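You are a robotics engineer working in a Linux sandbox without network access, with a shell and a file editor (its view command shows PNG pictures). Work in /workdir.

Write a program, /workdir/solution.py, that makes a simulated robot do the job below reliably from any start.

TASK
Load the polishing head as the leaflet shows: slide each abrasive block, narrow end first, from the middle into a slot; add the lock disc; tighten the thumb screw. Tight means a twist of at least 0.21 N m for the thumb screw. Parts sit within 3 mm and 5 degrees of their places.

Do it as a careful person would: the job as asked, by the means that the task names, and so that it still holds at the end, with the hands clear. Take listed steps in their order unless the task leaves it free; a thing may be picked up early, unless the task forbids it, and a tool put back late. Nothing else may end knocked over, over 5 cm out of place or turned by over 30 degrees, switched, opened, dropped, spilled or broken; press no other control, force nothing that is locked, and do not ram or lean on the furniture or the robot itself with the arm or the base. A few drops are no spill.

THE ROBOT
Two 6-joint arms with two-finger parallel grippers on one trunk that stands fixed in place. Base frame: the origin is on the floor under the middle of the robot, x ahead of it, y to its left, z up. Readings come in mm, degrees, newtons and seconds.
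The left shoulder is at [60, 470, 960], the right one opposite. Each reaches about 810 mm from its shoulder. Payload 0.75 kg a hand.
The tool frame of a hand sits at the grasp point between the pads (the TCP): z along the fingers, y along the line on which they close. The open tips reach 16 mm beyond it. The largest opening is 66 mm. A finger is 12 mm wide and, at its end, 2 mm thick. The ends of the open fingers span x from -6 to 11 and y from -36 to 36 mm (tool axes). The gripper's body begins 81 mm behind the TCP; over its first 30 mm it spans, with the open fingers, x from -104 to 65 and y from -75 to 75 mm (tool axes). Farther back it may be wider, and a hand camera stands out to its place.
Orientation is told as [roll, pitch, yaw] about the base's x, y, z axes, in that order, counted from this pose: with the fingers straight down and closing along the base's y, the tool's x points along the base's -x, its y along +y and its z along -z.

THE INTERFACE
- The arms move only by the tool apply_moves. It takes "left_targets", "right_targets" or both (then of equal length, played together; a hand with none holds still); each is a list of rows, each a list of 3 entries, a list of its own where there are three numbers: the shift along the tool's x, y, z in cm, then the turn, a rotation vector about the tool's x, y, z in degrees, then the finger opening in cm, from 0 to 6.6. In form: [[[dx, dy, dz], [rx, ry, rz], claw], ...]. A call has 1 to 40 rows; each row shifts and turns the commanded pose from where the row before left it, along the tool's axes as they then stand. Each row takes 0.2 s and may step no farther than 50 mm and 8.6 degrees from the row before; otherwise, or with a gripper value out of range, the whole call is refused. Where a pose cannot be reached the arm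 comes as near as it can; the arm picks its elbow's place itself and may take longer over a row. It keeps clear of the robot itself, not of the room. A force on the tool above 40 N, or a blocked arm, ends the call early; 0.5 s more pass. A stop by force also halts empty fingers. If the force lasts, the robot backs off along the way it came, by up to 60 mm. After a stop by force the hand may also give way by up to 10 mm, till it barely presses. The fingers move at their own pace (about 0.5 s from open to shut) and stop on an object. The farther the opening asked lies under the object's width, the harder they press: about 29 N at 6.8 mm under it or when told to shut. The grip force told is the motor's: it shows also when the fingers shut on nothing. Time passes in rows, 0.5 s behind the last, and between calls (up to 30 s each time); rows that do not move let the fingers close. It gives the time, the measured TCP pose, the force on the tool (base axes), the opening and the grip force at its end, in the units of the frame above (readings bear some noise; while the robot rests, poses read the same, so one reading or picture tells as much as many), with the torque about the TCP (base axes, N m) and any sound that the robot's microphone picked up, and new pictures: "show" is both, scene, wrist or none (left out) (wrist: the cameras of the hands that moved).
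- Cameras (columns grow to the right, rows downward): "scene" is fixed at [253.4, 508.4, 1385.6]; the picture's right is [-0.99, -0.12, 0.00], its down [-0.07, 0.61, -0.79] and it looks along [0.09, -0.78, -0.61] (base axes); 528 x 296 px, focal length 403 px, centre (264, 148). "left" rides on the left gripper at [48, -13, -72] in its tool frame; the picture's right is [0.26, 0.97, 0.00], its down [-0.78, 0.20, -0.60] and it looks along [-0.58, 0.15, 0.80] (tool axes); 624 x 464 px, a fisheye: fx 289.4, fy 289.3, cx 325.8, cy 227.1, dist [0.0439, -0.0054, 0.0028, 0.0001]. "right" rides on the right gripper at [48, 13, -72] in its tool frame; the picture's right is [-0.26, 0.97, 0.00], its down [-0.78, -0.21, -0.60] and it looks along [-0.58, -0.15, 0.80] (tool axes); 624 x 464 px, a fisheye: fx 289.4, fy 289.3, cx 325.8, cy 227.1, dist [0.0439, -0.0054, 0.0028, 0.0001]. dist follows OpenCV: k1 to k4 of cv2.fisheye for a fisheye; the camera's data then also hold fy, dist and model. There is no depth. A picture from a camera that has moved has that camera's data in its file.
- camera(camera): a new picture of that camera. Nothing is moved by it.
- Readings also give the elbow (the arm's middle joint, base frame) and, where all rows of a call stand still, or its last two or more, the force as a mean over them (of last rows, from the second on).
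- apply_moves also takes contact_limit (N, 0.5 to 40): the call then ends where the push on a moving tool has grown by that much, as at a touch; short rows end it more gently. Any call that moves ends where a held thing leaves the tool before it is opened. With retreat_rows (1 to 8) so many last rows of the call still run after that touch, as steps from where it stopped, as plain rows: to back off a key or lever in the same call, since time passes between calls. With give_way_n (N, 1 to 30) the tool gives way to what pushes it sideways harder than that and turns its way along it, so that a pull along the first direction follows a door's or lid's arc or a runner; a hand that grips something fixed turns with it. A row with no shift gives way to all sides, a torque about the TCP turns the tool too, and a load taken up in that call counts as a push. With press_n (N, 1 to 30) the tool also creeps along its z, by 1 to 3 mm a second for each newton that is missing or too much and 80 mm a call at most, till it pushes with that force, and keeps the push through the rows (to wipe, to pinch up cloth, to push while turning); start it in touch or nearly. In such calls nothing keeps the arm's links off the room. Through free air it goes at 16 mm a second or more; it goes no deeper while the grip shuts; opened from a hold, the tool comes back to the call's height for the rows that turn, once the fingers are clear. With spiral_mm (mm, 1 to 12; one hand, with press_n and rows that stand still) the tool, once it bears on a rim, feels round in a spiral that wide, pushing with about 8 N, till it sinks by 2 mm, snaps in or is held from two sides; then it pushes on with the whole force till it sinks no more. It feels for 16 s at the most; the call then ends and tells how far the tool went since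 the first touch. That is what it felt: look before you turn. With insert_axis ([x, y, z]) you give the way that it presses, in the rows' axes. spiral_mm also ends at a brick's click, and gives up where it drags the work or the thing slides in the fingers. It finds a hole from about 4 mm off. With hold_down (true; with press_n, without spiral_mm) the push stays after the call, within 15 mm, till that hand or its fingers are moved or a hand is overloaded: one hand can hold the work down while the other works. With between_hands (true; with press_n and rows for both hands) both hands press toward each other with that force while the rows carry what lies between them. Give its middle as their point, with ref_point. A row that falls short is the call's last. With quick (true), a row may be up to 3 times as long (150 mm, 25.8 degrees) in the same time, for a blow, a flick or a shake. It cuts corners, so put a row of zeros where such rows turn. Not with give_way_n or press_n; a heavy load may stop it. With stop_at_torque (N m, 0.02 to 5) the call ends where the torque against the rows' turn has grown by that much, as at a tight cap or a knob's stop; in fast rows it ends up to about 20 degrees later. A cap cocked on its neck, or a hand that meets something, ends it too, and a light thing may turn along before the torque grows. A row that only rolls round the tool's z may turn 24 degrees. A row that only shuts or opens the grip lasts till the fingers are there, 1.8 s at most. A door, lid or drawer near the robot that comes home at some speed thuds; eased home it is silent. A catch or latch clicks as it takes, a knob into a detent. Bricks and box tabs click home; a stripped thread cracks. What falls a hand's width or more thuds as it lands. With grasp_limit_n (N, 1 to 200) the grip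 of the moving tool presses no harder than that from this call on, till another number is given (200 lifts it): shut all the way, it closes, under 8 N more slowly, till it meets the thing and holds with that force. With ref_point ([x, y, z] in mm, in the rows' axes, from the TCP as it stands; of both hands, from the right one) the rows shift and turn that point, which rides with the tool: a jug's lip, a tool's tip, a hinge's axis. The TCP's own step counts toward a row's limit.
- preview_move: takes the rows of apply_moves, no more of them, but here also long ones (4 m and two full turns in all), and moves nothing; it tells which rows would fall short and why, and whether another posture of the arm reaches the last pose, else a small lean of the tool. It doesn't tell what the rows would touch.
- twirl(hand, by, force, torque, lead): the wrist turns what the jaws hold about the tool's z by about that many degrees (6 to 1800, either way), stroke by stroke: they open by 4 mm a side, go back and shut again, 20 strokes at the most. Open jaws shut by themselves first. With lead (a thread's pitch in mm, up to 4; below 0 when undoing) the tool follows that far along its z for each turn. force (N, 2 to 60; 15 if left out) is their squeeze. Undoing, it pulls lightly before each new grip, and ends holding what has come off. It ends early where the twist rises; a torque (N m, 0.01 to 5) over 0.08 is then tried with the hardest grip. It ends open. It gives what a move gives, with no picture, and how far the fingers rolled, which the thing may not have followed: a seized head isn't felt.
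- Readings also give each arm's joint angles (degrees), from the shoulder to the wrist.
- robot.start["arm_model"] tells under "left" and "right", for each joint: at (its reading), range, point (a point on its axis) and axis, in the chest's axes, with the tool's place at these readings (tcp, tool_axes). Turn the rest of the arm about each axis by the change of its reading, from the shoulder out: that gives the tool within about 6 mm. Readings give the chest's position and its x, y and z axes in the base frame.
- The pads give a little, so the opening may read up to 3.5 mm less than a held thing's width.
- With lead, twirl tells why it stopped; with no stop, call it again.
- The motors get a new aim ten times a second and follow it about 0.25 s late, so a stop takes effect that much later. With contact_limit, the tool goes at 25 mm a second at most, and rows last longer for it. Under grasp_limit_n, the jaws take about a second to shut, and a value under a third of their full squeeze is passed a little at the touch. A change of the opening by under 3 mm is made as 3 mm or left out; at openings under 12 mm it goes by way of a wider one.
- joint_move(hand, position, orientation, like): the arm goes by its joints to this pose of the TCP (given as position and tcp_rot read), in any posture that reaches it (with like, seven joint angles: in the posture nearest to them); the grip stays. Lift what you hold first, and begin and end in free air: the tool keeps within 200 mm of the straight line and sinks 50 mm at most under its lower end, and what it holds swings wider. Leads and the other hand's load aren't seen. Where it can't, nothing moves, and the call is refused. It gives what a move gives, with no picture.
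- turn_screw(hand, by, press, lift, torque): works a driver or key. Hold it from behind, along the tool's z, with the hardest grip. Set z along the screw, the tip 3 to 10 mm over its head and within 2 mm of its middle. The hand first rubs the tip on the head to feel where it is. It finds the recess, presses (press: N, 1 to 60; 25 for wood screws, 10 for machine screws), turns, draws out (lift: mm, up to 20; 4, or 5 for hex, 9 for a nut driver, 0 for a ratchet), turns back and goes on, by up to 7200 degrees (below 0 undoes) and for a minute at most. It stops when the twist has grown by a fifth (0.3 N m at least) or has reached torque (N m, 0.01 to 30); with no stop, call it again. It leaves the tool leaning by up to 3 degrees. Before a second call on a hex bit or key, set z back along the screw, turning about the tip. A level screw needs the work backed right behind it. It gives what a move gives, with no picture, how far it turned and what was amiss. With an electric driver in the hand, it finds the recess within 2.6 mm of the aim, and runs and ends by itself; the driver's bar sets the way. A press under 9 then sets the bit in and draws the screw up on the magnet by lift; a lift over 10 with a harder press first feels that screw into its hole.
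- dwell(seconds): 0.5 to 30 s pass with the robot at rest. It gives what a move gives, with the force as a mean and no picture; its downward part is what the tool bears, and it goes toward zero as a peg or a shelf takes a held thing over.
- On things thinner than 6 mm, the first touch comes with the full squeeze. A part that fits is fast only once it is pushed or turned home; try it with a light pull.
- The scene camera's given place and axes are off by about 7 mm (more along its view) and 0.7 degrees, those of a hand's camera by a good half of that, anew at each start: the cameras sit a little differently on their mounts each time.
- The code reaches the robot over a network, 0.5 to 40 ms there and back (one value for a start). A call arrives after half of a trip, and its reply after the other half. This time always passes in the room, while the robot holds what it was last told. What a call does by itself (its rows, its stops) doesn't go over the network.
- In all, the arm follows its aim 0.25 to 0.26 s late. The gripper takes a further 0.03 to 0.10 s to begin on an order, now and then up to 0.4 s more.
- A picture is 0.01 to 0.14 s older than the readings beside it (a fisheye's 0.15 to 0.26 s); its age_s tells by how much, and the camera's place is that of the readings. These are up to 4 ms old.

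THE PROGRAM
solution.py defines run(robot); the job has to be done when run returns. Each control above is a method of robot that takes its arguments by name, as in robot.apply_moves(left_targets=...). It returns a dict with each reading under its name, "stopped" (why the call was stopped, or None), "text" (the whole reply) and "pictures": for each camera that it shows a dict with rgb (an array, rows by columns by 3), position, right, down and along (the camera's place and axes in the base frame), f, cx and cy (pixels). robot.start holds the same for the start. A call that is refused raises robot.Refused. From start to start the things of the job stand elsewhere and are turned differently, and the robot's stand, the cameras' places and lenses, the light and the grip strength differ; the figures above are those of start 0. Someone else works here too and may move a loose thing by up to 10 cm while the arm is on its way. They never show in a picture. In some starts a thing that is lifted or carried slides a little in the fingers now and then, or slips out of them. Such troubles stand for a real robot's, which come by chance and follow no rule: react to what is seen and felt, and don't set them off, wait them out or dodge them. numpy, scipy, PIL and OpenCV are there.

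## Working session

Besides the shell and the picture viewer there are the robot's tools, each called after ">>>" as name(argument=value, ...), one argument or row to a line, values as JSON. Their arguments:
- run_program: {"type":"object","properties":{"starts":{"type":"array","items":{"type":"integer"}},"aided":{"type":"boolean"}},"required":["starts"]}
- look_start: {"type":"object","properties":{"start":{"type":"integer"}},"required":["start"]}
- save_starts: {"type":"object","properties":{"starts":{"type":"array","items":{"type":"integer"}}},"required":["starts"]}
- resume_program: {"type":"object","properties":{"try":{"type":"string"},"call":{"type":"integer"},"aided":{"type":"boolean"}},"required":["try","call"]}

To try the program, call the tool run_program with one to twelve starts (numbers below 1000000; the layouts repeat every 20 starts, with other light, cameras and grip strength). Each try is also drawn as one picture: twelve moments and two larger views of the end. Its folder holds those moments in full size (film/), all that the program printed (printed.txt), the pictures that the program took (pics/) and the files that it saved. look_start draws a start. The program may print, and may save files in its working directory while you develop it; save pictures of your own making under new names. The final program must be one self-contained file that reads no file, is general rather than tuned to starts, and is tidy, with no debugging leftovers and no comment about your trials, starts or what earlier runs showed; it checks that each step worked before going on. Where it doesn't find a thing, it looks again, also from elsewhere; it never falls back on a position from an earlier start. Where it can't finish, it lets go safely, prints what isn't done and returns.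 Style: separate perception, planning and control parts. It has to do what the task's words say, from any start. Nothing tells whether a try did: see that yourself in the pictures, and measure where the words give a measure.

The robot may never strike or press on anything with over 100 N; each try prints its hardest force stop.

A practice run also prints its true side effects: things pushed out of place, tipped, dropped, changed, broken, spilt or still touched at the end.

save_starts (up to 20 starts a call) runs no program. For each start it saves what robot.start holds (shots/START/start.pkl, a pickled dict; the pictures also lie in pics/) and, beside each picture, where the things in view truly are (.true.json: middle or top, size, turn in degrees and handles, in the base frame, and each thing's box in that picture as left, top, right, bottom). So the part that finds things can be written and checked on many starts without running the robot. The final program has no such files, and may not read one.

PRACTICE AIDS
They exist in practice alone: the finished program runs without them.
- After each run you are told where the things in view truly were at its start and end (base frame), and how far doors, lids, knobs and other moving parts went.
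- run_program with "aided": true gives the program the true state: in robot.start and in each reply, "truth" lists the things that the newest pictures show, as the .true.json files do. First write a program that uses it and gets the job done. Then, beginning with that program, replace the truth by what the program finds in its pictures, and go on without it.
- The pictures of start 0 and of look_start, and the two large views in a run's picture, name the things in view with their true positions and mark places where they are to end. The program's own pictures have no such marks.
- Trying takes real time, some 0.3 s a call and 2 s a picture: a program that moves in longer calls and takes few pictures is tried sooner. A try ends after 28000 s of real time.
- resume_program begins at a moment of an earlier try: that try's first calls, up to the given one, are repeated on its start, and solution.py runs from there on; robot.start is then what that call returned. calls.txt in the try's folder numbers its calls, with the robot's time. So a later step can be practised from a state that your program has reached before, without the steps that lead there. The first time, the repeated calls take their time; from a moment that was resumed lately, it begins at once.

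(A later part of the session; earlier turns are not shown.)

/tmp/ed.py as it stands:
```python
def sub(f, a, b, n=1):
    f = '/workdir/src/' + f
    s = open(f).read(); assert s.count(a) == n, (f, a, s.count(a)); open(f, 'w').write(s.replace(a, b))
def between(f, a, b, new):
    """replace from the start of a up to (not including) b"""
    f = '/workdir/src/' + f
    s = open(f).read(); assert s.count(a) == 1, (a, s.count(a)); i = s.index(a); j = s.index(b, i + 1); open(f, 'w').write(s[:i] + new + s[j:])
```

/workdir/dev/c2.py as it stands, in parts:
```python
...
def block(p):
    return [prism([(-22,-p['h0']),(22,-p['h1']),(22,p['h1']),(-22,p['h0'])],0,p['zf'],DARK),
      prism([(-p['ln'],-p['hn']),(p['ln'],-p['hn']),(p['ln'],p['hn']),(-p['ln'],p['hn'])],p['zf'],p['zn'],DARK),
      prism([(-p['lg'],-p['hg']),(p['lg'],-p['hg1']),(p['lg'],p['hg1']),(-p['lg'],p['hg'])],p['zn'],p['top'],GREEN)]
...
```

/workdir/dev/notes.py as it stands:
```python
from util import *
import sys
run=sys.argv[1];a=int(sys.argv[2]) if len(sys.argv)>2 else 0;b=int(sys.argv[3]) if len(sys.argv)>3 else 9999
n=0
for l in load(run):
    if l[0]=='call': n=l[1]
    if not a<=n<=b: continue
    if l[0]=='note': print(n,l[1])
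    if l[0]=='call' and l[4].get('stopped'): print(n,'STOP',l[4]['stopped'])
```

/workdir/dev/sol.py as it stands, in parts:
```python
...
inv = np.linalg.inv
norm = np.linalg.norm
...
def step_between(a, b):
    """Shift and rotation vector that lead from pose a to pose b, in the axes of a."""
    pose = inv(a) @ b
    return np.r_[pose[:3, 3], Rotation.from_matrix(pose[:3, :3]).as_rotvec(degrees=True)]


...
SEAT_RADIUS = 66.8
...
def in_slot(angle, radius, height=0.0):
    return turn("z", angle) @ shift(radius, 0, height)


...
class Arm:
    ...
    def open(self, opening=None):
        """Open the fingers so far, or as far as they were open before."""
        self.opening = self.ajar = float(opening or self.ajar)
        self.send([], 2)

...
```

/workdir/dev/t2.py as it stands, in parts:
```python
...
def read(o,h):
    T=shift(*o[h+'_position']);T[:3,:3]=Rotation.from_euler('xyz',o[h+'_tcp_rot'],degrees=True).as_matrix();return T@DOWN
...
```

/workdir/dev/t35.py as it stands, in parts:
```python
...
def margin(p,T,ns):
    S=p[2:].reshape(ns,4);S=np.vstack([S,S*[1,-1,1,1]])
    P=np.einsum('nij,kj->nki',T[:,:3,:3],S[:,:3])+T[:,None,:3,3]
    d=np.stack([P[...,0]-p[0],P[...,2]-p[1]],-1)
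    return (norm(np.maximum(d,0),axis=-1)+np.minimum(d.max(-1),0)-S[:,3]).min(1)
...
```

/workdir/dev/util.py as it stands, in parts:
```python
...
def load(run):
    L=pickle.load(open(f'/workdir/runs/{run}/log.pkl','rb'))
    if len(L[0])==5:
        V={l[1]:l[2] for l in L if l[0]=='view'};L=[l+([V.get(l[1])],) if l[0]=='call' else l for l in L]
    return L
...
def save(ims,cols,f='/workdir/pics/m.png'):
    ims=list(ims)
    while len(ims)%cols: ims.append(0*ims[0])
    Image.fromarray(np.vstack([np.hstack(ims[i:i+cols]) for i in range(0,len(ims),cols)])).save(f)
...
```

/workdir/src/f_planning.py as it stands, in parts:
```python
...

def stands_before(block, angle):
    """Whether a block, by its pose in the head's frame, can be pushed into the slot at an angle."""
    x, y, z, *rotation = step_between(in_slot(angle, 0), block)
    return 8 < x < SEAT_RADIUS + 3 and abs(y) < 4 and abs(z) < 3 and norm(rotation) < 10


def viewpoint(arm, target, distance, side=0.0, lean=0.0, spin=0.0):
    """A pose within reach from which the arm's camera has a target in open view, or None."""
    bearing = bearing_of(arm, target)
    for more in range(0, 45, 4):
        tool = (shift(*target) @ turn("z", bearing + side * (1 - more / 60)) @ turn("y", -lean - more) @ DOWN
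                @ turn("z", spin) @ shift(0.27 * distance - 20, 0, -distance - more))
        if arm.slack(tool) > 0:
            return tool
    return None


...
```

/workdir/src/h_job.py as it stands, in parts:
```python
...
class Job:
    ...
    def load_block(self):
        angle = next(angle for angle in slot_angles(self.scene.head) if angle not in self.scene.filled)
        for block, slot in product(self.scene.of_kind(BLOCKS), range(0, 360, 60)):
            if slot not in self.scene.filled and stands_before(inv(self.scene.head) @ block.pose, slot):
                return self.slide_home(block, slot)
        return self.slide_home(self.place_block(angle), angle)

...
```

```bash
cd /workdir/runs/052_start190; head -5 calls.txt | cut -c1-300; ls pics/*.png | sed 's/pics\///; s/.png//; s/_right/r/; s/_left/l/' | tr '\n' ' '; cd ../../dev; export OMP_NUM_THREADS=1; echo; python notes.py 053_start190 40 420 | grep -v "held\|seen\|above" | cut -c1-150
```

```text
1 4.6 s apply_moves
2 5.3 s apply_moves
3 7.4 s apply_moves
4 8.1 s apply_moves
5 14.6 s apply_moves
000l 000r 000_scene 005r 008r 011r 013r 016r 019r 025l 028l 030l 033l 036l 038l 045r 048r 050r 054r 058r 064r 070r 082r 087r 092r 098r 100r 110r 112r 124r 127r 132r 137r 140r 149r 155r 165r 169r 174r 179r 182r 186r 191r 196r 199r 206r 208r 217r 219r 228r 233r 239r 242r 248r 250r 261r 263r 268r 273r 284r 295r 300r 305r 307r 314r 318r 327r 331r 337r 343l 345l 352l 357l 363r 367r 376r 379r 389r 391r 403r 410l 414l 422l 427l 433r 437r 443r 451r 453r 456r 467r 471r 478l 482l 493l 498l 504r 508r 518r 528r 530r 535r 550r 554r 565r 579r 593r 608r 626r 659r 677r 700r 716r 732r 751r 766r 788r 832r 838l 841l 849l 854l 
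51   shut 21.3 [-0.8  -0.16  0.58  0.02  0.37 -0.12]
57   aligned [-0.06  0.37 -0.3  -0.07 -0.43 -0.26]
58   down [-0.77  0.27  0.84 -0.08 -0.11 -0.18]
61   push 8.194346067416442 [ 11.95  -0.48  14.66  14.91  10.23 -89.76]
67   block [-47.44   1.26   0.18   0.34   0.13  -0.44]
70   block [-47.22   1.24   0.35   0.27  -0.01  -0.36]
71   pushed [ 0.31 -0.69 -1.32 -0.16  0.18  0.55] [11.6, 9.2, -5.8]
74   block [-0.01  0.45  0.23  0.04  0.01  0.76]
74 take right abrasive block [ 415.83 -142.21  719.74] -98 lead 0.21 spin 180 lean 24 False
83   shut 21.3 [ 0.84 -0.29 -0.62  0.19  0.21 -0.12]
89 take right abrasive block [ 572.91 -114.41  763.74] 80 lead 0.23 spin 180 lean 24 False
101   shut 21.3 [-0.06 -0.75  0.7  -0.07 -0.12  0.11]
108   aligned [ 0.69 -0.37  0.28  0.01 -0.1  -0.08]
109   down [ 1.43 -0.89  0.06 -0.16 -0.3  -0.28]
112   push 14.709154671148697 [ 10.56   3.92  21.81 -32.08   5.59  91.42]
118   block [-45.75  -0.92   0.5   -0.31   0.23  -0.45]
121   block [-45.79  -0.97   0.43  -0.33   0.32  -0.47]
122   pushed [-0.45 -1.61 -2.04  0.24  0.3  -0.27] [-10.7, -11.3, 3.3]
125   block [ 0.15 -0.55  0.52  0.1  -0.28  0.32]
125 take right abrasive block [402.44  19.41 718.1 ] -97 lead 0.71 spin -90 lean 16 False
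140   shut 41.0 [ 0.31 -0.22 -0.51 -0.12 -0.26 -0.03]
150   aligned [ 0.13  0.61  0.29 -0.18  0.13  0.23]
151   down [ 1.1   2.26  0.32  0.42 -0.05 -0.07]
154   push 14.532767612849977 [  9.15  -3.7   25.9   -6.28 -30.8   84.63]
160   block [-47.18   1.67   0.18   0.2    0.49   0.45]
163   block [-47.22   1.76   0.04   0.14   0.3    0.2 ]
165   pushed [-0.11  1.81 -0.93  0.25  0.06  0.  ] [-17.4, -10.6, 3.1]
168   block [ 0.09  0.83 -0.01  0.22 -0.05  0.06]
168 take right abrasive block [ 501.96 -269.13  718.51] 158 lead 0.71 spin 0 lean 32 False
177   shut 21.3 [-0.12 -0.67  0.58  0.05  0.28  0.18]
188   aligned [-0.01  0.32 -1.29  0.1  -0.07  0.17]
189   down [-0.41 -0.42  0.82 -0.06  0.05  0.07]
192   push 7.501090226400335 [ 11.95   0.48  14.66 -14.91  10.23  89.76]
198   block [-48.36  -0.88  -0.13  -0.42   0.51   0.25]
200   block [-48.4   -1.07   0.14  -0.36   0.76   0.32]
201   pushed [ 0.3   1.94 -3.77  0.11 -0.25 -0.44] [13.5, 8.7, -4.3]
204   block [ 0.09 -0.13 -0.5   0.32  0.33 -0.5 ]
204 take right abrasive block [ 640.2  -286.57  718.1 ] 129 lead 0.13 spin 90 lean 8 [383.34 -82.57]
223   shut 41.0 [ 0.76  3.12 -5.2   0.61  0.02 -0.07]
229   down [ 2.43 -0.32 -0.92  0.29  0.28  0.06]
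233 take right abrasive block [386.01 -81.69 719.68] 98 lead 0.66 spin 0 lean 24 False
243   shut 21.3 [-0.16  0.85 -0.43  0.28  0.06  0.23]
250   aligned [ 0.23 -0.58 -1.09 -0.43  0.04  0.01]
251   down [-0.19  0.45 -0.47 -0.16  0.05  0.02]
254   push 22.386083620078505 [  5.     0.    33.32 -29.75 -29.75  86.39]
259   block [-47.68   0.96  -0.44   0.47  -0.05  -0.36]
262   block [-47.78   0.49   0.09  -0.15  -0.07   0.23]
263   pushed [-0.37 -1.08 -2.03 -0.21  0.85  0.07] [-20.1, -14.2, 4.7]
266   block [ 0.21 -0.21  0.25  0.32 -0.58  0.27]
266 take left abrasive block [440.82 173.81 717.81] -107 lead 0.22 spin 180 lean 0 [395.34  12.43]
278   shut 21.3 [ 0.42 -0.41  0.6   0.04  0.09  0.26]
283   down [-0.28 -0.94 -0.94  0.28 -0.22  0.03]
287 take right abrasive block [396.48  12.52 719.25] -106 lead 0.38 spin 180 lean 16 False
309   shut 21.3 [-0.25  0.22 -0.3  -0.19  0.08 -0.14]
317   aligned [-0.21 -0.1  -0.42  0.14 -0.5  -0.17]
318   down [-0.8  -0.78  0.19 -0.14  0.4  -0.13]
321   push 32.71407626042431 [11.92 -0.32 10.72 -3.14  9.41 89.52]
326   block [-48.78  -0.18  -0.2   -0.03  -0.16  -0.1 ]
328   block [-48.98  -0.21  -0.04   0.08   0.2    0.05]
330   pushed [ 0.26 -0.78 -0.55  0.08  0.76 -0.19] [14.3, 9.8, -5.5]
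333   block [ 0.18 -0.75 -0.51 -0.08 -0.08 -0.28]
333 take left lock disc [514.93  47.31 719.37] 0 lead 0.0 spin -30 lean 16 [407.34   0.43]
345   shut 30.8 [-0.85  0.17 -0.07 -0.12  0.18 -0.17]
350   down [-4.34 -1.8  -3.26  0.39 -0.77 -0.39]
354 take right lock disc [408.91  -3.23 719.31] 0 lead 0.0 spin 30 lean 16 False
374   shut 30.8 [-0.29 -0.63 -0.04  0.07  0.51  0.07]
380   aligned [ 0.27 -0.6  -0.7   0.08  0.12  0.11]
384   aligned [0.23 0.62 1.87 0.12 0.06 0.1 ]
386   aligned [-0.21  0.17 -1.18  0.09  0.35 -0.3 ]
396   aligned [-0.41 -0.83 -1.83 -0.13  0.13 -0.11]
406   aligned [-0.16 -0.36 -0.95 -0.21  0.18 -0.24]
416   aligned [-0.54  0.23  0.02  0.1  -0.19 -0.12]
420   disc [ 0.17  0.18  0.19  0.42 -0.39 -0.25]
420 take left screw holder [548.69 188.23 717.74] 74 lead 0.0 spin 0 lean 0 [395.34  12.43]
```

```bash
cd /workdir/dev; export OMP_NUM_THREADS=1; cat ../runs/052_start190/pics/110_right.json; cat > t55.py <<'E'
from util import *
import sys
run=sys.argv[1];ns=sys.argv[2].split(',')
ims=[]
for n in ns:
    im=np.array(Image.open(f'/workdir/runs/{run}/pics/{int(n):03d}_right.png').convert('RGB'))
    im=cv2.resize((255*(im/255.)**.7).astype('uint8'),None,fx=.5,fy=.5,interpolation=cv2.INTER_AREA)
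    cv2.putText(im,n,(4,16),0,.55,(255,255,0),2);ims.append(im)
save(ims,6)
E
python t55.py 052_start190 58,64,70,82,87,92,98,100,110,112,124,127,132,137,140,149,155,165,169,174,179,182,186,191,196,199,206,208,217,219
```

```text
{"position": [578.1, -76.3, 915.5], "right": [0.9734, -0.2253, -0.042], "down": [-0.2101, -0.9503, 0.2298], "along": [-0.0917, -0.2149, -0.9724], "f": 289.4, "cx": 325.8, "cy": 227.1, "fy": 289.3, "dist": [0.0439, -0.0054, 0.0028, 0.0001], "model": "fisheye", "age_s": 0.219}
```

View /workdir/pics/m.png

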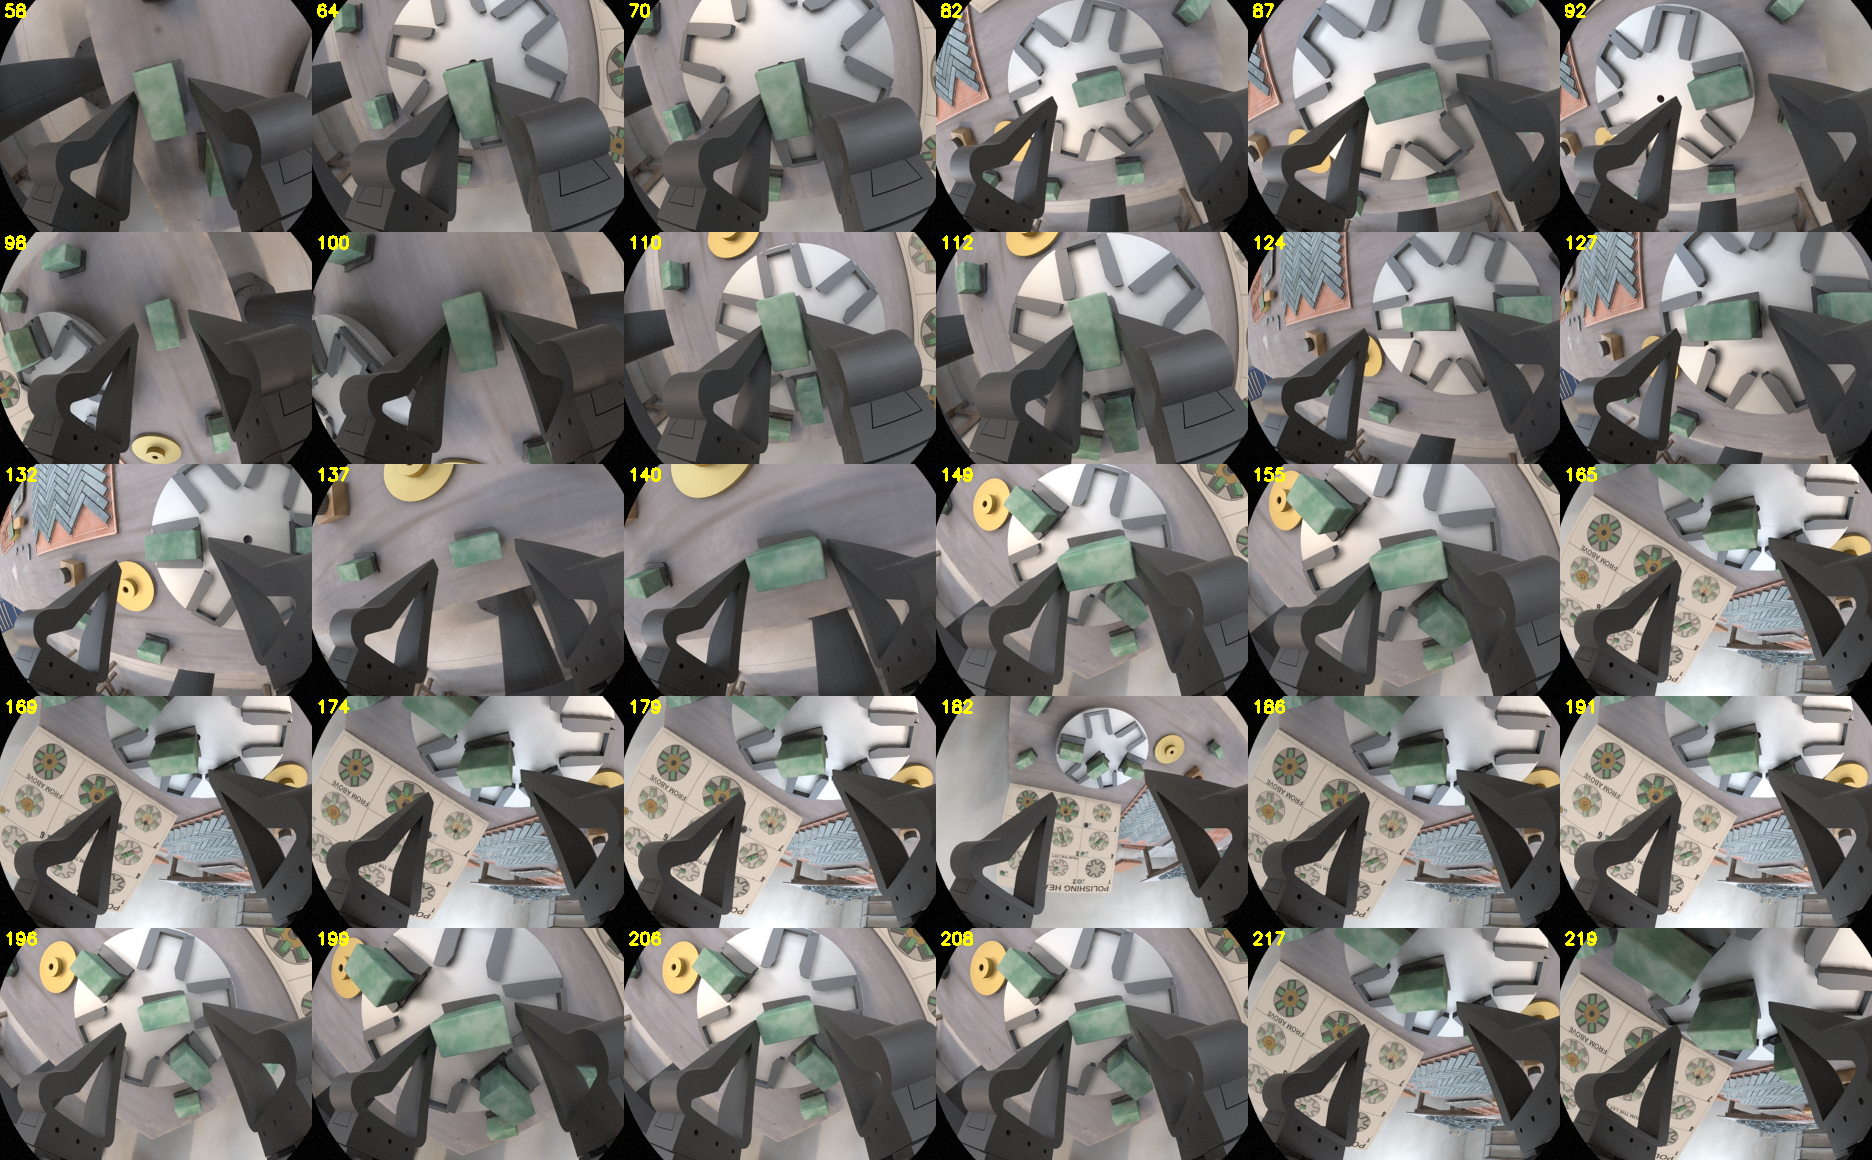

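```bash
cd /workdir/dev; export OMP_NUM_THREADS=1; cat > t56.py <<'E'
from util import *
import glob,os,sys,re
R=[]
def vec(s): return np.array(s[s.index('[')+1:s.index(']')].split(),float)
for d in sorted(glob.glob('../runs/0[45]?_start*')):
    run=os.path.basename(d)
    if not os.path.exists(d+'/log.pkl'): continue
    N=[];n=0
    for l in load(run):
        if l[0]=='call': n=l[1]
        if l[0]=='note': N.append((n,l[1]))
    for i in range(1,len(N)-2):
        if N[i][1].startswith('  down') and N[i-1][1].startswith('  aligned') and N[i+1][1].startswith('  push ') and N[i+2][1].startswith('  block'):
            a,dn,b=vec(N[i-1][1]),vec(N[i][1]),vec(N[i+2][1]);b[0]+=47.8
            R.append((a,dn,b,run,N[i][0]))
    load.cache_clear()
A=np.array([r[0] for r in R]);D=np.array([r[1] for r in R]);B=np.array([r[2] for r in R])
print(len(R),'std aligned',A.std(0),'down',D.std(0),'seen',B.std(0),'seen-down',(B-D).std(0))
print('|y| pct seen',np.percentile(abs(B[:,1]),[50,90,99,100]),'down',np.percentile(abs(D[:,1]),[50,90,99,100]))
for i in np.argsort(-np.hypot(B[:,0],B[:,1]))[:14]: print(R[i][3],R[i][4],'al',A[i,:3],'down',D[i,:3],'seen',B[i,[0,1,5]])
print((np.hypot(D[:,0],D[:,1])>2.2).mean(),(abs(D[:,1])>2).mean())
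E
python t56.py
```

```text
373 std aligned [0.55 0.51 0.88 0.28 0.35 0.2 ] down [0.87 0.84 0.5  0.2  0.2  0.16] seen [1.08 1.01 0.34 0.31 0.24 9.3 ] seen-down [0.74 0.67 0.54 0.36 0.3  9.3 ]
|y| pct seen [0.62 1.67 2.86 3.41] down [0.54 1.41 2.14 2.77]
042_start30 209 al [ 0.8  -0.16 -0.57] down [ 0.11 -0.4   0.39] seen [-4.66  0.73  0.2 ]
044_start47 196 al [ 0.62 -0.21 -0.46] down [ 2.37 -0.31  1.61] seen [ 4.56 -0.06 -0.14]
051_start85 96 al [1.   0.16 0.27] down [ 0.83 -0.01  0.45] seen [ 3.55 -2.19  0.18]
042_start34 222 al [-1.31 -0.13  0.04] down [ 1.39 -0.56  0.43] seen [ 3.54  0.87 -1.15]
047_start150 173 al [0.53 1.46 0.38] down [ 0.93 -1.27  1.92] seen [ 0.96 -3.41  0.02]
042_start30 131 al [-0.4   0.46 -0.19] down [ 0.55 -2.1   0.37] seen [ 1.04 -3.2   0.76]
042_start34 276 al [ 0.04 -0.8  -2.51] down [-0.85 -0.23  0.64] seen [-2.82 -1.66 -0.35]
047_start150 233 al [ 0.6   0.62 -1.14] down [2.28 1.4  1.42] seen [ 3.23 -0.06 -0.15]
043_start54 143 al [0.59 0.33 0.1 ] down [0.63 1.67 0.4 ] seen [1.38 2.89 0.26]
051_start94 126 al [ 0.74 -0.04 -0.65] down [ 1.11  1.22 -0.25] seen [ 0.88  3.03 -0.03]
042_start20 70 al [-0.04  0.57  0.54] down [-2.03  2.29  0.92] seen [-2.25  2.19 -0.25]
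047_start41 270 al [-0.23  0.74  0.49] down [-1.68 -0.11  0.58] seen [-3.1  -0.45 -0.48]
044_start74 170 al [0.92 0.18 0.18] down [ 1.07 -1.79  0.7 ] seen [ 1.27 -2.85  0.83]
047_start56 206 al [ 0.53  0.4  -0.91] down [-1.76 -0.95  1.85] seen [ 3.02 -0.62  0.26]
0.045576407506702415 0.0160857908847185
```

```bash
cd /tmp; cat > e4.py <<'E'
from ed import *
between('f_planning.py','def stands_before(block, angle):','def viewpoint(','''def stands_before(block, angle, margin=0.0):
    """Whether a block, by its pose in the head's frame, can be pushed into the slot at an angle.

    Unless it has entered the slot already, it has to stand in line by a margin.
    """
    x, y, z, *rotation = step_between(in_slot(angle, 0), block)
    return 8 < x < SEAT_RADIUS + 3 and abs(y) < 4 - margin * (x < 30) and abs(z) < 3 and norm(rotation) < 10


''')
sub('h_job.py','stands_before(inv(self.scene.head) @ block.pose, slot):','stands_before(inv(self.scene.head) @ block.pose, slot, 1.5):')
E
python e4.py; cd /workdir; dev/build.sh dev/dbg.py
```

```text
(no output)
```

>>> run_program(
  starts=[210,230,250,270,290,125,145,165,114,134,113,133],
)

```text
start 210: the program ran to its end; ended at 1344 s after 716 calls; force stops 0; side effects: none; picture: runs/054_start210/film.png
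truly, at the start (base frame, mm): abrasive block middle [438.0, 180.0, 740.0], turned -106.0 degrees; abrasive block middle [405.0, 25.0, 740.0], turned -96.0 degrees; abrasive block middle [389.0, -70.0, 740.0], turned -89.0 degrees; abrasive block middle [422.0, -136.0, 740.0], turned -98.0 degrees; abrasive block middle [509.0, -260.0, 740.0], turned 159.0 degrees; abrasive block middle [647.0, -276.0, 740.0], turned 130.0 degrees; lock disc middle [515.0, 56.0, 729.0], turned -166.0 degrees; thumb screw middle [547.0, 195.0, 744.0], turned -108.0 degrees; screw holder middle [547.0, 195.0, 734.0], turned -105.0 degrees; polishing head middle [575.0, -110.0, 746.0], turned -90.0 degrees; laid stone strip middle [653.0, 102.0, 728.0], turned 44.0 degrees; laid stone strip middle [655.0, 207.0, 728.0], turned 44.0 degrees; laid stone strip middle [666.0, 154.0, 728.0], turned -46.0 degrees; laid stone strip middle [677.0, 101.0, 728.0], turned 44.0 degrees; laid stone strip middle [679.0, 207.0, 728.0], turned 44.0 degrees
truly, at the end (base frame, mm): abrasive block middle [518.0, -144.0, 784.0], turned -150.0 degrees; abrasive block middle [633.0, -77.0, 784.0], turned 30.0 degrees; abrasive block middle [576.0, -43.0, 784.0], turned 90.0 degrees; abrasive block middle [633.0, -143.0, 784.0], turned -30.0 degrees; abrasive block middle [576.0, -176.0, 784.0], turned -90.0 degrees; abrasive block middle [517.0, -77.0, 784.0], turned 150.0 degrees; lock disc middle [576.0, -109.0, 773.0], turned 169.0 degrees; thumb screw middle [575.0, -110.0, 779.0], turned -169.0 degrees; broken stone strip middle [633.0, 479.0, 724.0], turned -28.0 degrees
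  #338 STOP stopped in row 9 (right hand): the held thing left the tool; the commanded pose is now the measured one
338 !! the right arm was stopped: stopped in row 9 (right hand): the held thing left the tool; the commanded pose is now the measured one
Setback: the right arm was stopped: stopped in row 9 (right hand): the held thing left the tool; the commanded pose is now the measured one
The thumb screw is tight at 0.39 N m
calls 716 robot time 1343.8 cpu 65

start 230: the program ran to its end; ended at 1311 s after 677 calls; force stops 0; side effects: none; picture: runs/054_start230/film.png
truly, at the start (base frame, mm): abrasive block middle [438.0, 180.0, 740.0], turned -106.0 degrees; abrasive block middle [405.0, 25.0, 740.0], turned -96.0 degrees; abrasive block middle [389.0, -70.0, 740.0], turned -89.0 degrees; abrasive block middle [422.0, -136.0, 740.0], turned -98.0 degrees; abrasive block middle [509.0, -260.0, 740.0], turned 159.0 degrees; abrasive block middle [647.0, -276.0, 740.0], turned 130.0 degrees; lock disc middle [515.0, 56.0, 729.0], turned -166.0 degrees; thumb screw middle [547.0, 195.0, 744.0], turned -108.0 degrees; screw holder middle [547.0, 195.0, 734.0], turned -105.0 degrees
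truly, at the end (base frame, mm): abrasive block middle [633.0, -77.0, 784.0], turned 30.0 degrees; abrasive block middle [633.0, -143.0, 784.0], turned -30.0 degrees; abrasive block middle [576.0, -43.0, 784.0], turned 90.0 degrees; abrasive block middle [576.0, -176.0, 784.0], turned -90.0 degrees; abrasive block middle [518.0, -76.0, 784.0], turned 150.0 degrees; abrasive block middle [518.0, -143.0, 784.0], turned -150.0 degrees; lock disc middle [575.0, -109.0, 773.0], turned -135.0 degrees; thumb screw middle [575.0, -110.0, 779.0], turned -77.0 degrees; broken stone strip middle [633.0, 479.0, 724.0], turned -28.0 degrees
The thumb screw is tight at 0.37 N m
calls 677 robot time 1311.0 cpu 64

start 250: the program ran to its end; ended at 1435 s after 749 calls; force stops 0; side effects: none; picture: runs/054_start250/film.png
truly, at the start (base frame, mm): abrasive block middle [438.0, 180.0, 740.0], turned -106.0 degrees; abrasive block middle [405.0, 25.0, 740.0], turned -96.0 degrees; abrasive block middle [389.0, -70.0, 740.0], turned -89.0 degrees; abrasive block middle [422.0, -136.0, 740.0], turned -98.0 degrees; abrasive block middle [509.0, -260.0, 740.0], turned 159.0 degrees; abrasive block middle [647.0, -276.0, 740.0], turned 130.0 degrees; lock disc middle [515.0, 56.0, 729.0], turned -166.0 degrees; thumb screw middle [547.0, 195.0, 744.0], turned -108.0 degrees; polishing head middle [575.0, -110.0, 746.0], turned -90.0 degrees; screw holder middle [547.0, 195.0, 734.0], turned -105.0 degrees
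truly, at the end (base frame, mm): abrasive block middle [517.0, -144.0, 784.0], turned -150.0 degrees; abrasive block middle [632.0, -77.0, 784.0], turned 30.0 degrees; abrasive block middle [575.0, -177.0, 784.0], turned -90.0 degrees; abrasive block middle [575.0, -44.0, 784.0], turned 90.0 degrees; abrasive block middle [633.0, -143.0, 784.0], turned -30.0 degrees; lock disc middle [574.0, -110.0, 773.0], turned -135.0 degrees; thumb screw middle [575.0, -110.0, 779.0], turned -135.0 degrees; broken stone strip middle [633.0, 478.0, 724.0], turned -28.0 degrees
  #227 STOP stopped in row 7 (left hand): the held thing left the tool; the commanded pose is now the measured one
227 !! the left arm was stopped: stopped in row 7 (left hand): the held thing left the tool; the commanded pose is now the measured one
Setback: the left arm was stopped: stopped in row 7 (left hand): the held thing left the tool; the commanded pose is now the measured one
  #299 STOP stopped in row 5 (left hand): the held thing left the tool; the commanded pose is now the measured one
299 !! the left arm was stopped: stopped in row 5 (left hand): the held thing left the tool; the commanded pose is now the measured one
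Setback: the left arm was stopped: stopped in row 5 (left hand): the held thing left the tool; the commanded pose is now the measured one
The thumb screw is tight at 0.29 N m
calls 749 robot time 1435.0 cpu 101

start 270: the program ran to its end; ended at 1337 s after 684 calls; force stops 0; side effects: none; picture: runs/054_start270/film.png
truly, at the start (base frame, mm): abrasive block middle [438.0, 180.0, 740.0], turned -106.0 degrees; abrasive block middle [405.0, 25.0, 740.0], turned -96.0 degrees; abrasive block middle [389.0, -70.0, 740.0], turned -89.0 degrees; abrasive block middle [422.0, -136.0, 740.0], turned -98.0 degrees; abrasive block middle [509.0, -260.0, 740.0], turned 159.0 degrees; abrasive block middle [647.0, -276.0, 740.0], turned 130.0 degrees; lock disc middle [515.0, 56.0, 729.0], turned -166.0 degrees; thumb screw middle [547.0, 195.0, 744.0], turned -108.0 degrees; screw holder middle [547.0, 195.0, 734.0], turned -105.0 degrees; polishing head middle [575.0, -110.0, 746.0], turned -90.0 degrees; laid stone strip middle [653.0, 102.0, 728.0], turned 44.0 degrees; laid stone strip middle [655.0, 207.0, 728.0], turned 44.0 degrees; laid stone strip middle [666.0, 154.0, 728.0], turned -46.0 degrees
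truly, at the end (base frame, mm): abrasive block middle [518.0, -144.0, 784.0], turned -150.0 degrees; abrasive block middle [517.0, -77.0, 784.0], turned 150.0 degrees; abrasive block middle [633.0, -143.0, 784.0], turned -30.0 degrees; abrasive block middle [576.0, -44.0, 784.0], turned 90.0 degrees; abrasive block middle [575.0, -177.0, 784.0], turned -90.0 degrees; abrasive block middle [632.0, -77.0, 784.0], turned 30.0 degrees; lock disc middle [575.0, -109.0, 773.0], turned -134.0 degrees; thumb screw middle [575.0, -110.0, 779.0], turned -148.0 degrees; broken stone strip middle [633.0, 478.0, 724.0], turned -28.0 degrees
The thumb screw is tight at 0.31 N m
calls 684 robot time 1337.0 cpu 71

start 290: the program ran to its end; ended at 1371 s after 691 calls; force stops 0; side effects: none; picture: runs/054_start290/film.png
truly, at the start (base frame, mm): abrasive block middle [438.0, 180.0, 740.0], turned -106.0 degrees; abrasive block middle [405.0, 25.0, 740.0], turned -96.0 degrees; abrasive block middle [389.0, -70.0, 740.0], turned -89.0 degrees; abrasive block middle [422.0, -136.0, 740.0], turned -98.0 degrees; abrasive block middle [509.0, -260.0, 740.0], turned 159.0 degrees; abrasive block middle [647.0, -276.0, 740.0], turned 130.0 degrees; lock disc middle [515.0, 56.0, 729.0], turned -166.0 degrees; thumb screw middle [547.0, 195.0, 744.0], turned -108.0 degrees; polishing head middle [575.0, -110.0, 746.0], turned -90.0 degrees; screw holder middle [547.0, 195.0, 734.0], turned -105.0 degrees
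truly, at the end (base frame, mm): abrasive block middle [632.0, -76.0, 784.0], turned 30.0 degrees; abrasive block middle [633.0, -143.0, 784.0], turned -30.0 degrees; abrasive block middle [575.0, -44.0, 784.0], turned 90.0 degrees; abrasive block middle [575.0, -176.0, 784.0], turned -89.0 degrees; abrasive block middle [517.0, -77.0, 784.0], turned 150.0 degrees; abrasive block middle [517.0, -143.0, 784.0], turned -150.0 degrees; lock disc middle [575.0, -110.0, 773.0], turned -135.0 degrees; thumb screw middle [575.0, -110.0, 779.0], turned -159.0 degrees; broken stone strip middle [633.0, 479.0, 724.0], turned -28.0 degrees
The thumb screw is tight at 0.33 N m
calls 691 robot time 1371.5 cpu 65

start 125: the program ran to its end; ended at 1252 s after 644 calls; force stops 0; side effects: none; picture: runs/054_start125/film.png
truly, at the start (base frame, mm): abrasive block middle [393.0, 186.0, 740.0], turned -69.0 degrees; abrasive block middle [360.0, 100.0, 740.0], turned 29.0 degrees; abrasive block middle [373.0, -9.0, 740.0], turned 4.0 degrees; abrasive block middle [330.0, -74.0, 740.0], turned -82.0 degrees; abrasive block middle [346.0, -268.0, 740.0], turned 156.0 degrees; abrasive block middle [364.0, -192.0, 740.0], turned -54.0 degrees; lock disc middle [462.0, 55.0, 729.0], turned -83.0 degrees; thumb screw middle [472.0, 181.0, 744.0], turned -78.0 degrees; screw holder middle [472.0, 181.0, 734.0], turned -75.0 degrees; laid stone strip middle [605.0, 207.0, 728.0], turned 44.0 degrees; laid stone strip middle [603.0, 102.0, 728.0], turned 44.0 degrees; laid stone strip middle [616.0, 154.0, 728.0], turned -46.0 degrees; laid stone strip middle [629.0, 207.0, 728.0], turned 44.0 degrees; laid stone strip middle [618.0, 259.0, 728.0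], turned -46.0 degrees; laid stone strip middle [627.0, 101.0, 728.0], turned 44.0 degrees; laid stone strip middle [640.0, 154.0, 728.0], turned -46.0 degrees
truly, at the end (base frame, mm): abrasive block middle [467.0, -143.0, 784.0], turned -150.0 degrees; abrasive block middle [582.0, -76.0, 784.0], turned 30.0 degrees; abrasive block middle [525.0, -44.0, 784.0], turned 90.0 degrees; abrasive block middle [525.0, -176.0, 784.0], turned -89.0 degrees; abrasive block middle [468.0, -76.0, 784.0], turned 150.0 degrees; abrasive block middle [583.0, -143.0, 784.0], turned -30.0 degrees; lock disc middle [524.0, -110.0, 773.0], turned -109.0 degrees; thumb screw middle [525.0, -110.0, 779.0], turned -77.0 degrees; broken stone strip middle [583.0, 479.0, 724.0], turned -28.0 degrees; screw holder middle [474.0, 178.0, 734.0], turned -75.0 degrees; laid stone strip middle [621.0, 365.0, 728.0], turned -46.0 degrees
The thumb screw is tight at 0.44 N m
calls 644 robot time 1252.0 cpu 64

start 145: the program ran to its end; ended at 1250 s after 611 calls; force stops 0; side effects: none; picture: runs/054_start145/film.png
truly, at the start (base frame, mm): abrasive block middle [393.0, 186.0, 740.0], turned -69.0 degrees; abrasive block middle [360.0, 100.0, 740.0], turned 29.0 degrees; abrasive block middle [373.0, -9.0, 740.0], turned 4.0 degrees; abrasive block middle [330.0, -74.0, 740.0], turned -82.0 degrees; abrasive block middle [346.0, -268.0, 740.0], turned 156.0 degrees; abrasive block middle [364.0, -192.0, 740.0], turned -54.0 degrees; lock disc middle [462.0, 55.0, 729.0], turned -83.0 degrees; thumb screw middle [472.0, 181.0, 744.0], turned -78.0 degrees; polishing head middle [525.0, -110.0, 746.0], turned -90.0 degrees; screw holder middle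 [472.0, 181.0, 734.0], turned -75.0 degrees
truly, at the end (base frame, mm): abrasive block middle [468.0, -143.0, 784.0], turned -150.0 degrees; abrasive block middle [582.0, -76.0, 784.0], turned 30.0 degrees; abrasive block middle [468.0, -76.0, 784.0], turned 150.0 degrees; abrasive block middle [525.0, -176.0, 784.0], turned -90.0 degrees; abrasive block middle [526.0, -43.0, 784.0], turned 90.0 degrees; abrasive block middle [583.0, -143.0, 784.0], turned -30.0 degrees; lock disc middle [524.0, -110.0, 773.0], turned -50.0 degrees; thumb screw middle [525.0, -110.0, 779.0], turned -115.0 degrees; broken stone strip middle [583.0, 479.0, 724.0], turned -28.0 degrees; screw holder middle [473.0, 180.0, 734.0], turned -75.0 degrees; laid stone strip middle [621.0, 365.0, 728.0], turned -46.0 degrees
The thumb screw is tight at 0.41 N m
calls 611 robot time 1250.3 cpu 77

start 165: the program ran to its end; ended at 1246 s after 611 calls; force stops 0; side effects: none; picture: runs/054_start165/film.png
truly, at the start (base frame, mm): abrasive block middle [393.0, 186.0, 740.0], turned -69.0 degrees; abrasive block middle [360.0, 100.0, 740.0], turned 29.0 degrees; abrasive block middle [373.0, -9.0, 740.0], turned 4.0 degrees; abrasive block middle [330.0, -74.0, 740.0], turned -82.0 degrees; abrasive block middle [346.0, -268.0, 740.0], turned 156.0 degrees; abrasive block middle [364.0, -192.0, 740.0], turned -54.0 degrees; lock disc middle [462.0, 55.0, 729.0], turned -83.0 degrees; thumb screw middle [472.0, 181.0, 744.0], turned -78.0 degrees; screw holder middle [472.0, 181.0, 734.0], turned -75.0 degrees; polishing head middle [525.0, -110.0, 746.0], turned -90.0 degrees; laid stone strip middle [603.0, 102.0, 728.0], turned 44.0 degrees; laid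 stone strip middle [616.0, 154.0, 728.0], turned -46.0 degrees; laid stone strip middle [605.0, 207.0, 728.0], turned 44.0 degrees; laid stone strip middle [627.0, 101.0, 728.0], turned 44.0 degrees; laid stone strip middle [640.0, 154.0, 728.0], turned -46.0 degrees; laid stone strip middle [629.0, 207.0, 728.0], turned 44.0 degrees
truly, at the end (base frame, mm): abrasive block middle [467.0, -143.0, 784.0], turned -150.0 degrees; abrasive block middle [583.0, -77.0, 784.0], turned 30.0 degrees; abrasive block middle [526.0, -43.0, 784.0], turned 90.0 degrees; abrasive block middle [526.0, -176.0, 784.0], turned -90.0 degrees; abrasive block middle [583.0, -143.0, 784.0], turned -30.0 degrees; abrasive block middle [468.0, -77.0, 784.0], turned 150.0 degrees; lock disc middle [526.0, -110.0, 773.0], turned -46.0 degrees; thumb screw middle [525.0, -110.0, 779.0], turned -81.0 degrees; broken stone strip middle [583.0, 479.0, 724.0], turned -28.0 degrees; screw holder middle [477.0, 177.0, 734.0], turned -75.0 degrees; laid stone strip middle [621.0, 365.0, 728.0], turned -46.0 degrees
The thumb screw is tight at 0.45 N m
calls 611 robot time 1245.8 cpu 67

start 114: the program ran to its end; ended at 1276 s after 644 calls; force stops 0; side effects: none; picture: runs/054_start114/film.png
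truly, at the start (base frame, mm): abrasive block middle [361.0, 152.0, 740.0], turned -76.0 degrees; abrasive block middle [351.0, 76.0, 740.0], turned 126.0 degrees; abrasive block middle [354.0, -28.0, 740.0], turned -123.0 degrees; abrasive block middle [384.0, -114.0, 740.0], turned -99.0 degrees; abrasive block middle [346.0, -284.0, 740.0], turned -113.0 degrees; abrasive block middle [460.0, -256.0, 740.0], turned -102.0 degrees; lock disc middle [458.0, 50.0, 729.0], turned -90.0 degrees; thumb screw middle [443.0, 156.0, 744.0], turned -68.0 degrees; polishing head middle [525.0, -110.0, 746.0], turned -90.0 degrees; screw holder middle [443.0, 156.0, 734.0], turned -65.0 degrees; leaflet middle [806.0, -143.0, 853.0], turned -90.0 degrees; laid stone strip middle [603.0, 102.0, 728.0], turned 44.0 degrees; laid stone strip middle [616.0, 154.0, 728.0], turned -46.0 degrees; laid stone strip middle [605.0, 207.0, 728.0], turned 44.0 degrees
truly, at the end (base frame, mm): abrasive block middle [467.0, -143.0, 784.0], turned -150.0 degrees; abrasive block middle [582.0, -76.0, 784.0], turned 30.0 degrees; abrasive block middle [468.0, -77.0, 784.0], turned 149.0 degrees; abrasive block middle [583.0, -143.0, 784.0], turned -30.0 degrees; abrasive block middle [526.0, -43.0, 784.0], turned 90.0 degrees; abrasive block middle [525.0, -176.0, 784.0], turned -90.0 degrees; lock disc middle [525.0, -109.0, 773.0], turned -121.0 degrees; thumb screw middle [525.0, -110.0, 779.0], turned -50.0 degrees
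The thumb screw is tight at 0.45 N m
calls 644 robot time 1276.4 cpu 67

start 134: the program ran to its end; ended at 1234 s after 612 calls; force stops 0; side effects: none; picture: runs/054_start134/film.png
truly, at the start (base frame, mm): abrasive block middle [361.0, 152.0, 740.0], turned -76.0 degrees; abrasive block middle [351.0, 76.0, 740.0], turned 126.0 degrees; abrasive block middle [354.0, -28.0, 740.0], turned -123.0 degrees; abrasive block middle [384.0, -114.0, 740.0], turned -99.0 degrees; abrasive block middle [346.0, -284.0, 740.0], turned -113.0 degrees; abrasive block middle [460.0, -256.0, 740.0], turned -102.0 degrees; lock disc middle [458.0, 50.0, 729.0], turned -90.0 degrees; thumb screw middle [443.0, 156.0, 744.0], turned -68.0 degrees; screw holder middle [443.0, 156.0, 734.0], turned -65.0 degrees; polishing head middle [525.0, -110.0, 746.0], turned -90.0 degrees; laid stone strip middle [603.0, 102.0, 728.0], turned 44.0 degrees; laid stone strip middle [616.0, 154.0, 728.0], turned -46.0 degrees; laid stone strip middle [627.0, 101.0, 728.0], turned 44.0 degrees; laid stone strip middle [605.0, 207.0, 728.0], turned 44.0 degrees; laid stone strip middle [640.0, 153.0, 728.0], turned -46.0 degrees; laid stone strip middle [651.0, 101.0, 728.0], turned 44.0 degrees
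truly, at the end (base frame, mm): abrasive block middle [468.0, -144.0, 784.0], turned -150.0 degrees; abrasive block middle [582.0, -76.0, 784.0], turned 30.0 degrees; abrasive block middle [468.0, -76.0, 784.0], turned 150.0 degrees; abrasive block middle [583.0, -143.0, 784.0], turned -30.0 degrees; abrasive block middle [526.0, -44.0, 784.0], turned 90.0 degrees; abrasive block middle [525.0, -176.0, 784.0], turned -90.0 degrees; lock disc middle [525.0, -110.0, 773.0], turned -122.0 degrees; thumb screw middle [525.0, -110.0, 779.0], turned -109.0 degrees; broken stone strip middle [583.0, 478.0, 724.0], turned -28.0 degrees
The thumb screw is tight at 0.42 N m
calls 612 robot time 1233.6 cpu 61

start 113: the program ran to its end; ended at 1184 s after 558 calls; force stops 0; side effects: none; picture: runs/054_start113/film.png
truly, at the start (base frame, mm): abrasive block middle [367.0, 95.0, 740.0], turned -70.0 degrees; abrasive block middle [333.0, 20.0, 740.0], turned 22.0 degrees; abrasive block middle [359.0, -124.0, 740.0], turned -89.0 degrees; abrasive block middle [329.0, -195.0, 740.0], turned -165.0 degrees; abrasive block middle [370.0, -291.0, 740.0], turned 29.0 degrees; abrasive block middle [480.0, -323.0, 740.0], turned 14.0 degrees; lock disc middle [458.0, 0.0, 729.0], turned -90.0 degrees; thumb screw middle [473.0, 139.0, 744.0], turned -83.0 degrees; screw holder middle [473.0, 139.0, 734.0], turned -80.0 degrees; polishing head middle [525.0, -160.0, 746.0], turned -90.0 degrees; laid stone strip middle [603.0, 52.0, 728.0], turned 44.0 degrees; laid stone strip middle [605.0, 157.0, 728.0], turned 44.0 degrees; laid stone strip middle [616.0, 104.0, 728.0], turned -46.0 degrees; laid stone strip middle [627.0, 51.0, 728.0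], turned 44.0 degrees; laid stone strip middle [629.0, 157.0, 728.0], turned 44.0 degrees; laid stone strip middle [640.0, 104.0, 728.0], turned -46.0 degrees
truly, at the end (base frame, mm): abrasive block middle [468.0, -193.0, 784.0], turned -150.0 degrees; abrasive block middle [467.0, -127.0, 784.0], turned 150.0 degrees; abrasive block middle [583.0, -193.0, 784.0], turned -30.0 degrees; abrasive block middle [526.0, -94.0, 784.0], turned 90.0 degrees; abrasive block middle [582.0, -126.0, 784.0], turned 30.0 degrees; abrasive block middle [526.0, -226.0, 784.0], turned -90.0 degrees; lock disc middle [525.0, -160.0, 773.0], turned -125.0 degrees; thumb screw middle [525.0, -160.0, 779.0], turned -52.0 degrees; broken stone strip middle [583.0, 429.0, 724.0], turned -28.0 degrees; polishing head middle [525.0, -160.0, 746.0], turned -90.0 degrees
The thumb screw is tight at 0.44 N m
calls 558 robot time 1183.5 cpu 66

start 133: the program ran to its end; ended at 1099 s after 520 calls; force stops 0; side effects: none; picture: runs/054_start133/film.png
truly, at the start (base frame, mm): abrasive block middle [367.0, 95.0, 740.0], turned -70.0 degrees; abrasive block middle [333.0, 20.0, 740.0], turned 22.0 degrees; abrasive block middle [359.0, -124.0, 740.0], turned -89.0 degrees; abrasive block middle [329.0, -195.0, 740.0], turned -165.0 degrees; abrasive block middle [370.0, -291.0, 740.0], turned 29.0 degrees; abrasive block middle [480.0, -323.0, 740.0], turned 14.0 degrees; lock disc middle [458.0, 0.0, 729.0], turned -90.0 degrees; thumb screw middle [473.0, 139.0, 744.0], turned -83.0 degrees; screw holder middle [473.0, 139.0, 734.0], turned -80.0 degrees; polishing head middle [525.0, -160.0, 746.0], turned -90.0 degrees; laid stone strip middle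 [603.0, 52.0, 728.0], turned 44.0 degrees; laid stone strip middle [605.0, 157.0, 728.0], turned 44.0 degrees; laid stone strip middle [616.0, 104.0, 728.0], turned -46.0 degrees; laid stone strip middle [627.0, 51.0, 728.0], turned 44.0 degrees; laid stone strip middle [629.0, 157.0, 728.0], turned 44.0 degrees; laid stone strip middle [640.0, 104.0, 728.0], turned -46.0 degrees
truly, at the end (base frame, mm): abrasive block middle [467.0, -193.0, 784.0], turned -150.0 degrees; abrasive block middle [468.0, -126.0, 784.0], turned 150.0 degrees; abrasive block middle [583.0, -193.0, 784.0], turned -30.0 degrees; abrasive block middle [525.0, -94.0, 784.0], turned 90.0 degrees; abrasive block middle [582.0, -126.0, 784.0], turned 30.0 degrees; abrasive block middle [525.0, -226.0, 784.0], turned -90.0 degrees; lock disc middle [525.0, -159.0, 773.0], turned -60.0 degrees; thumb screw middle [525.0, -160.0, 779.0], turned 8.0 degrees; broken stone strip middle [583.0, 429.0, 724.0], turned -28.0 degrees; polishing head middle [525.0, -160.0, 746.0], turned -90.0 degrees
The thumb screw is tight at 0.38 N m
calls 520 robot time 1098.6 cpu 57
```

```bash
cd /workdir; cat dev/final.sh; dev/final.sh; wc -l solution.py; awk 'length>120' solution.py | head; grep -n "note(" solution.py | head; grep -n "open(\|pickle\|truth\|imwrite" solution.py | head; python -c "import ast;ast.parse(open('solution.py').read())"
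```

```text
#!/bin/bash
# plain build without the development notes
cd /workdir; cat src/[a-z]_*.py | python -c "
import sys,re
s=sys.stdin.read()
s=s.replace('def note(*words):\n    pass\n\n\n','')
s=re.sub(r'(?m)^ *note\(.*\n','',s)
open('solution.py','w').write(s)"
1863 solution.py
1291:    def open(self, opening=None):
1524:        arm.open(grasp.opening)
1568:        arm.open()
1678:        arm.open(push.opening)
1758:        arm.open(grasp.opening)
1768:            arm.open()
1815:            arm.open()
```

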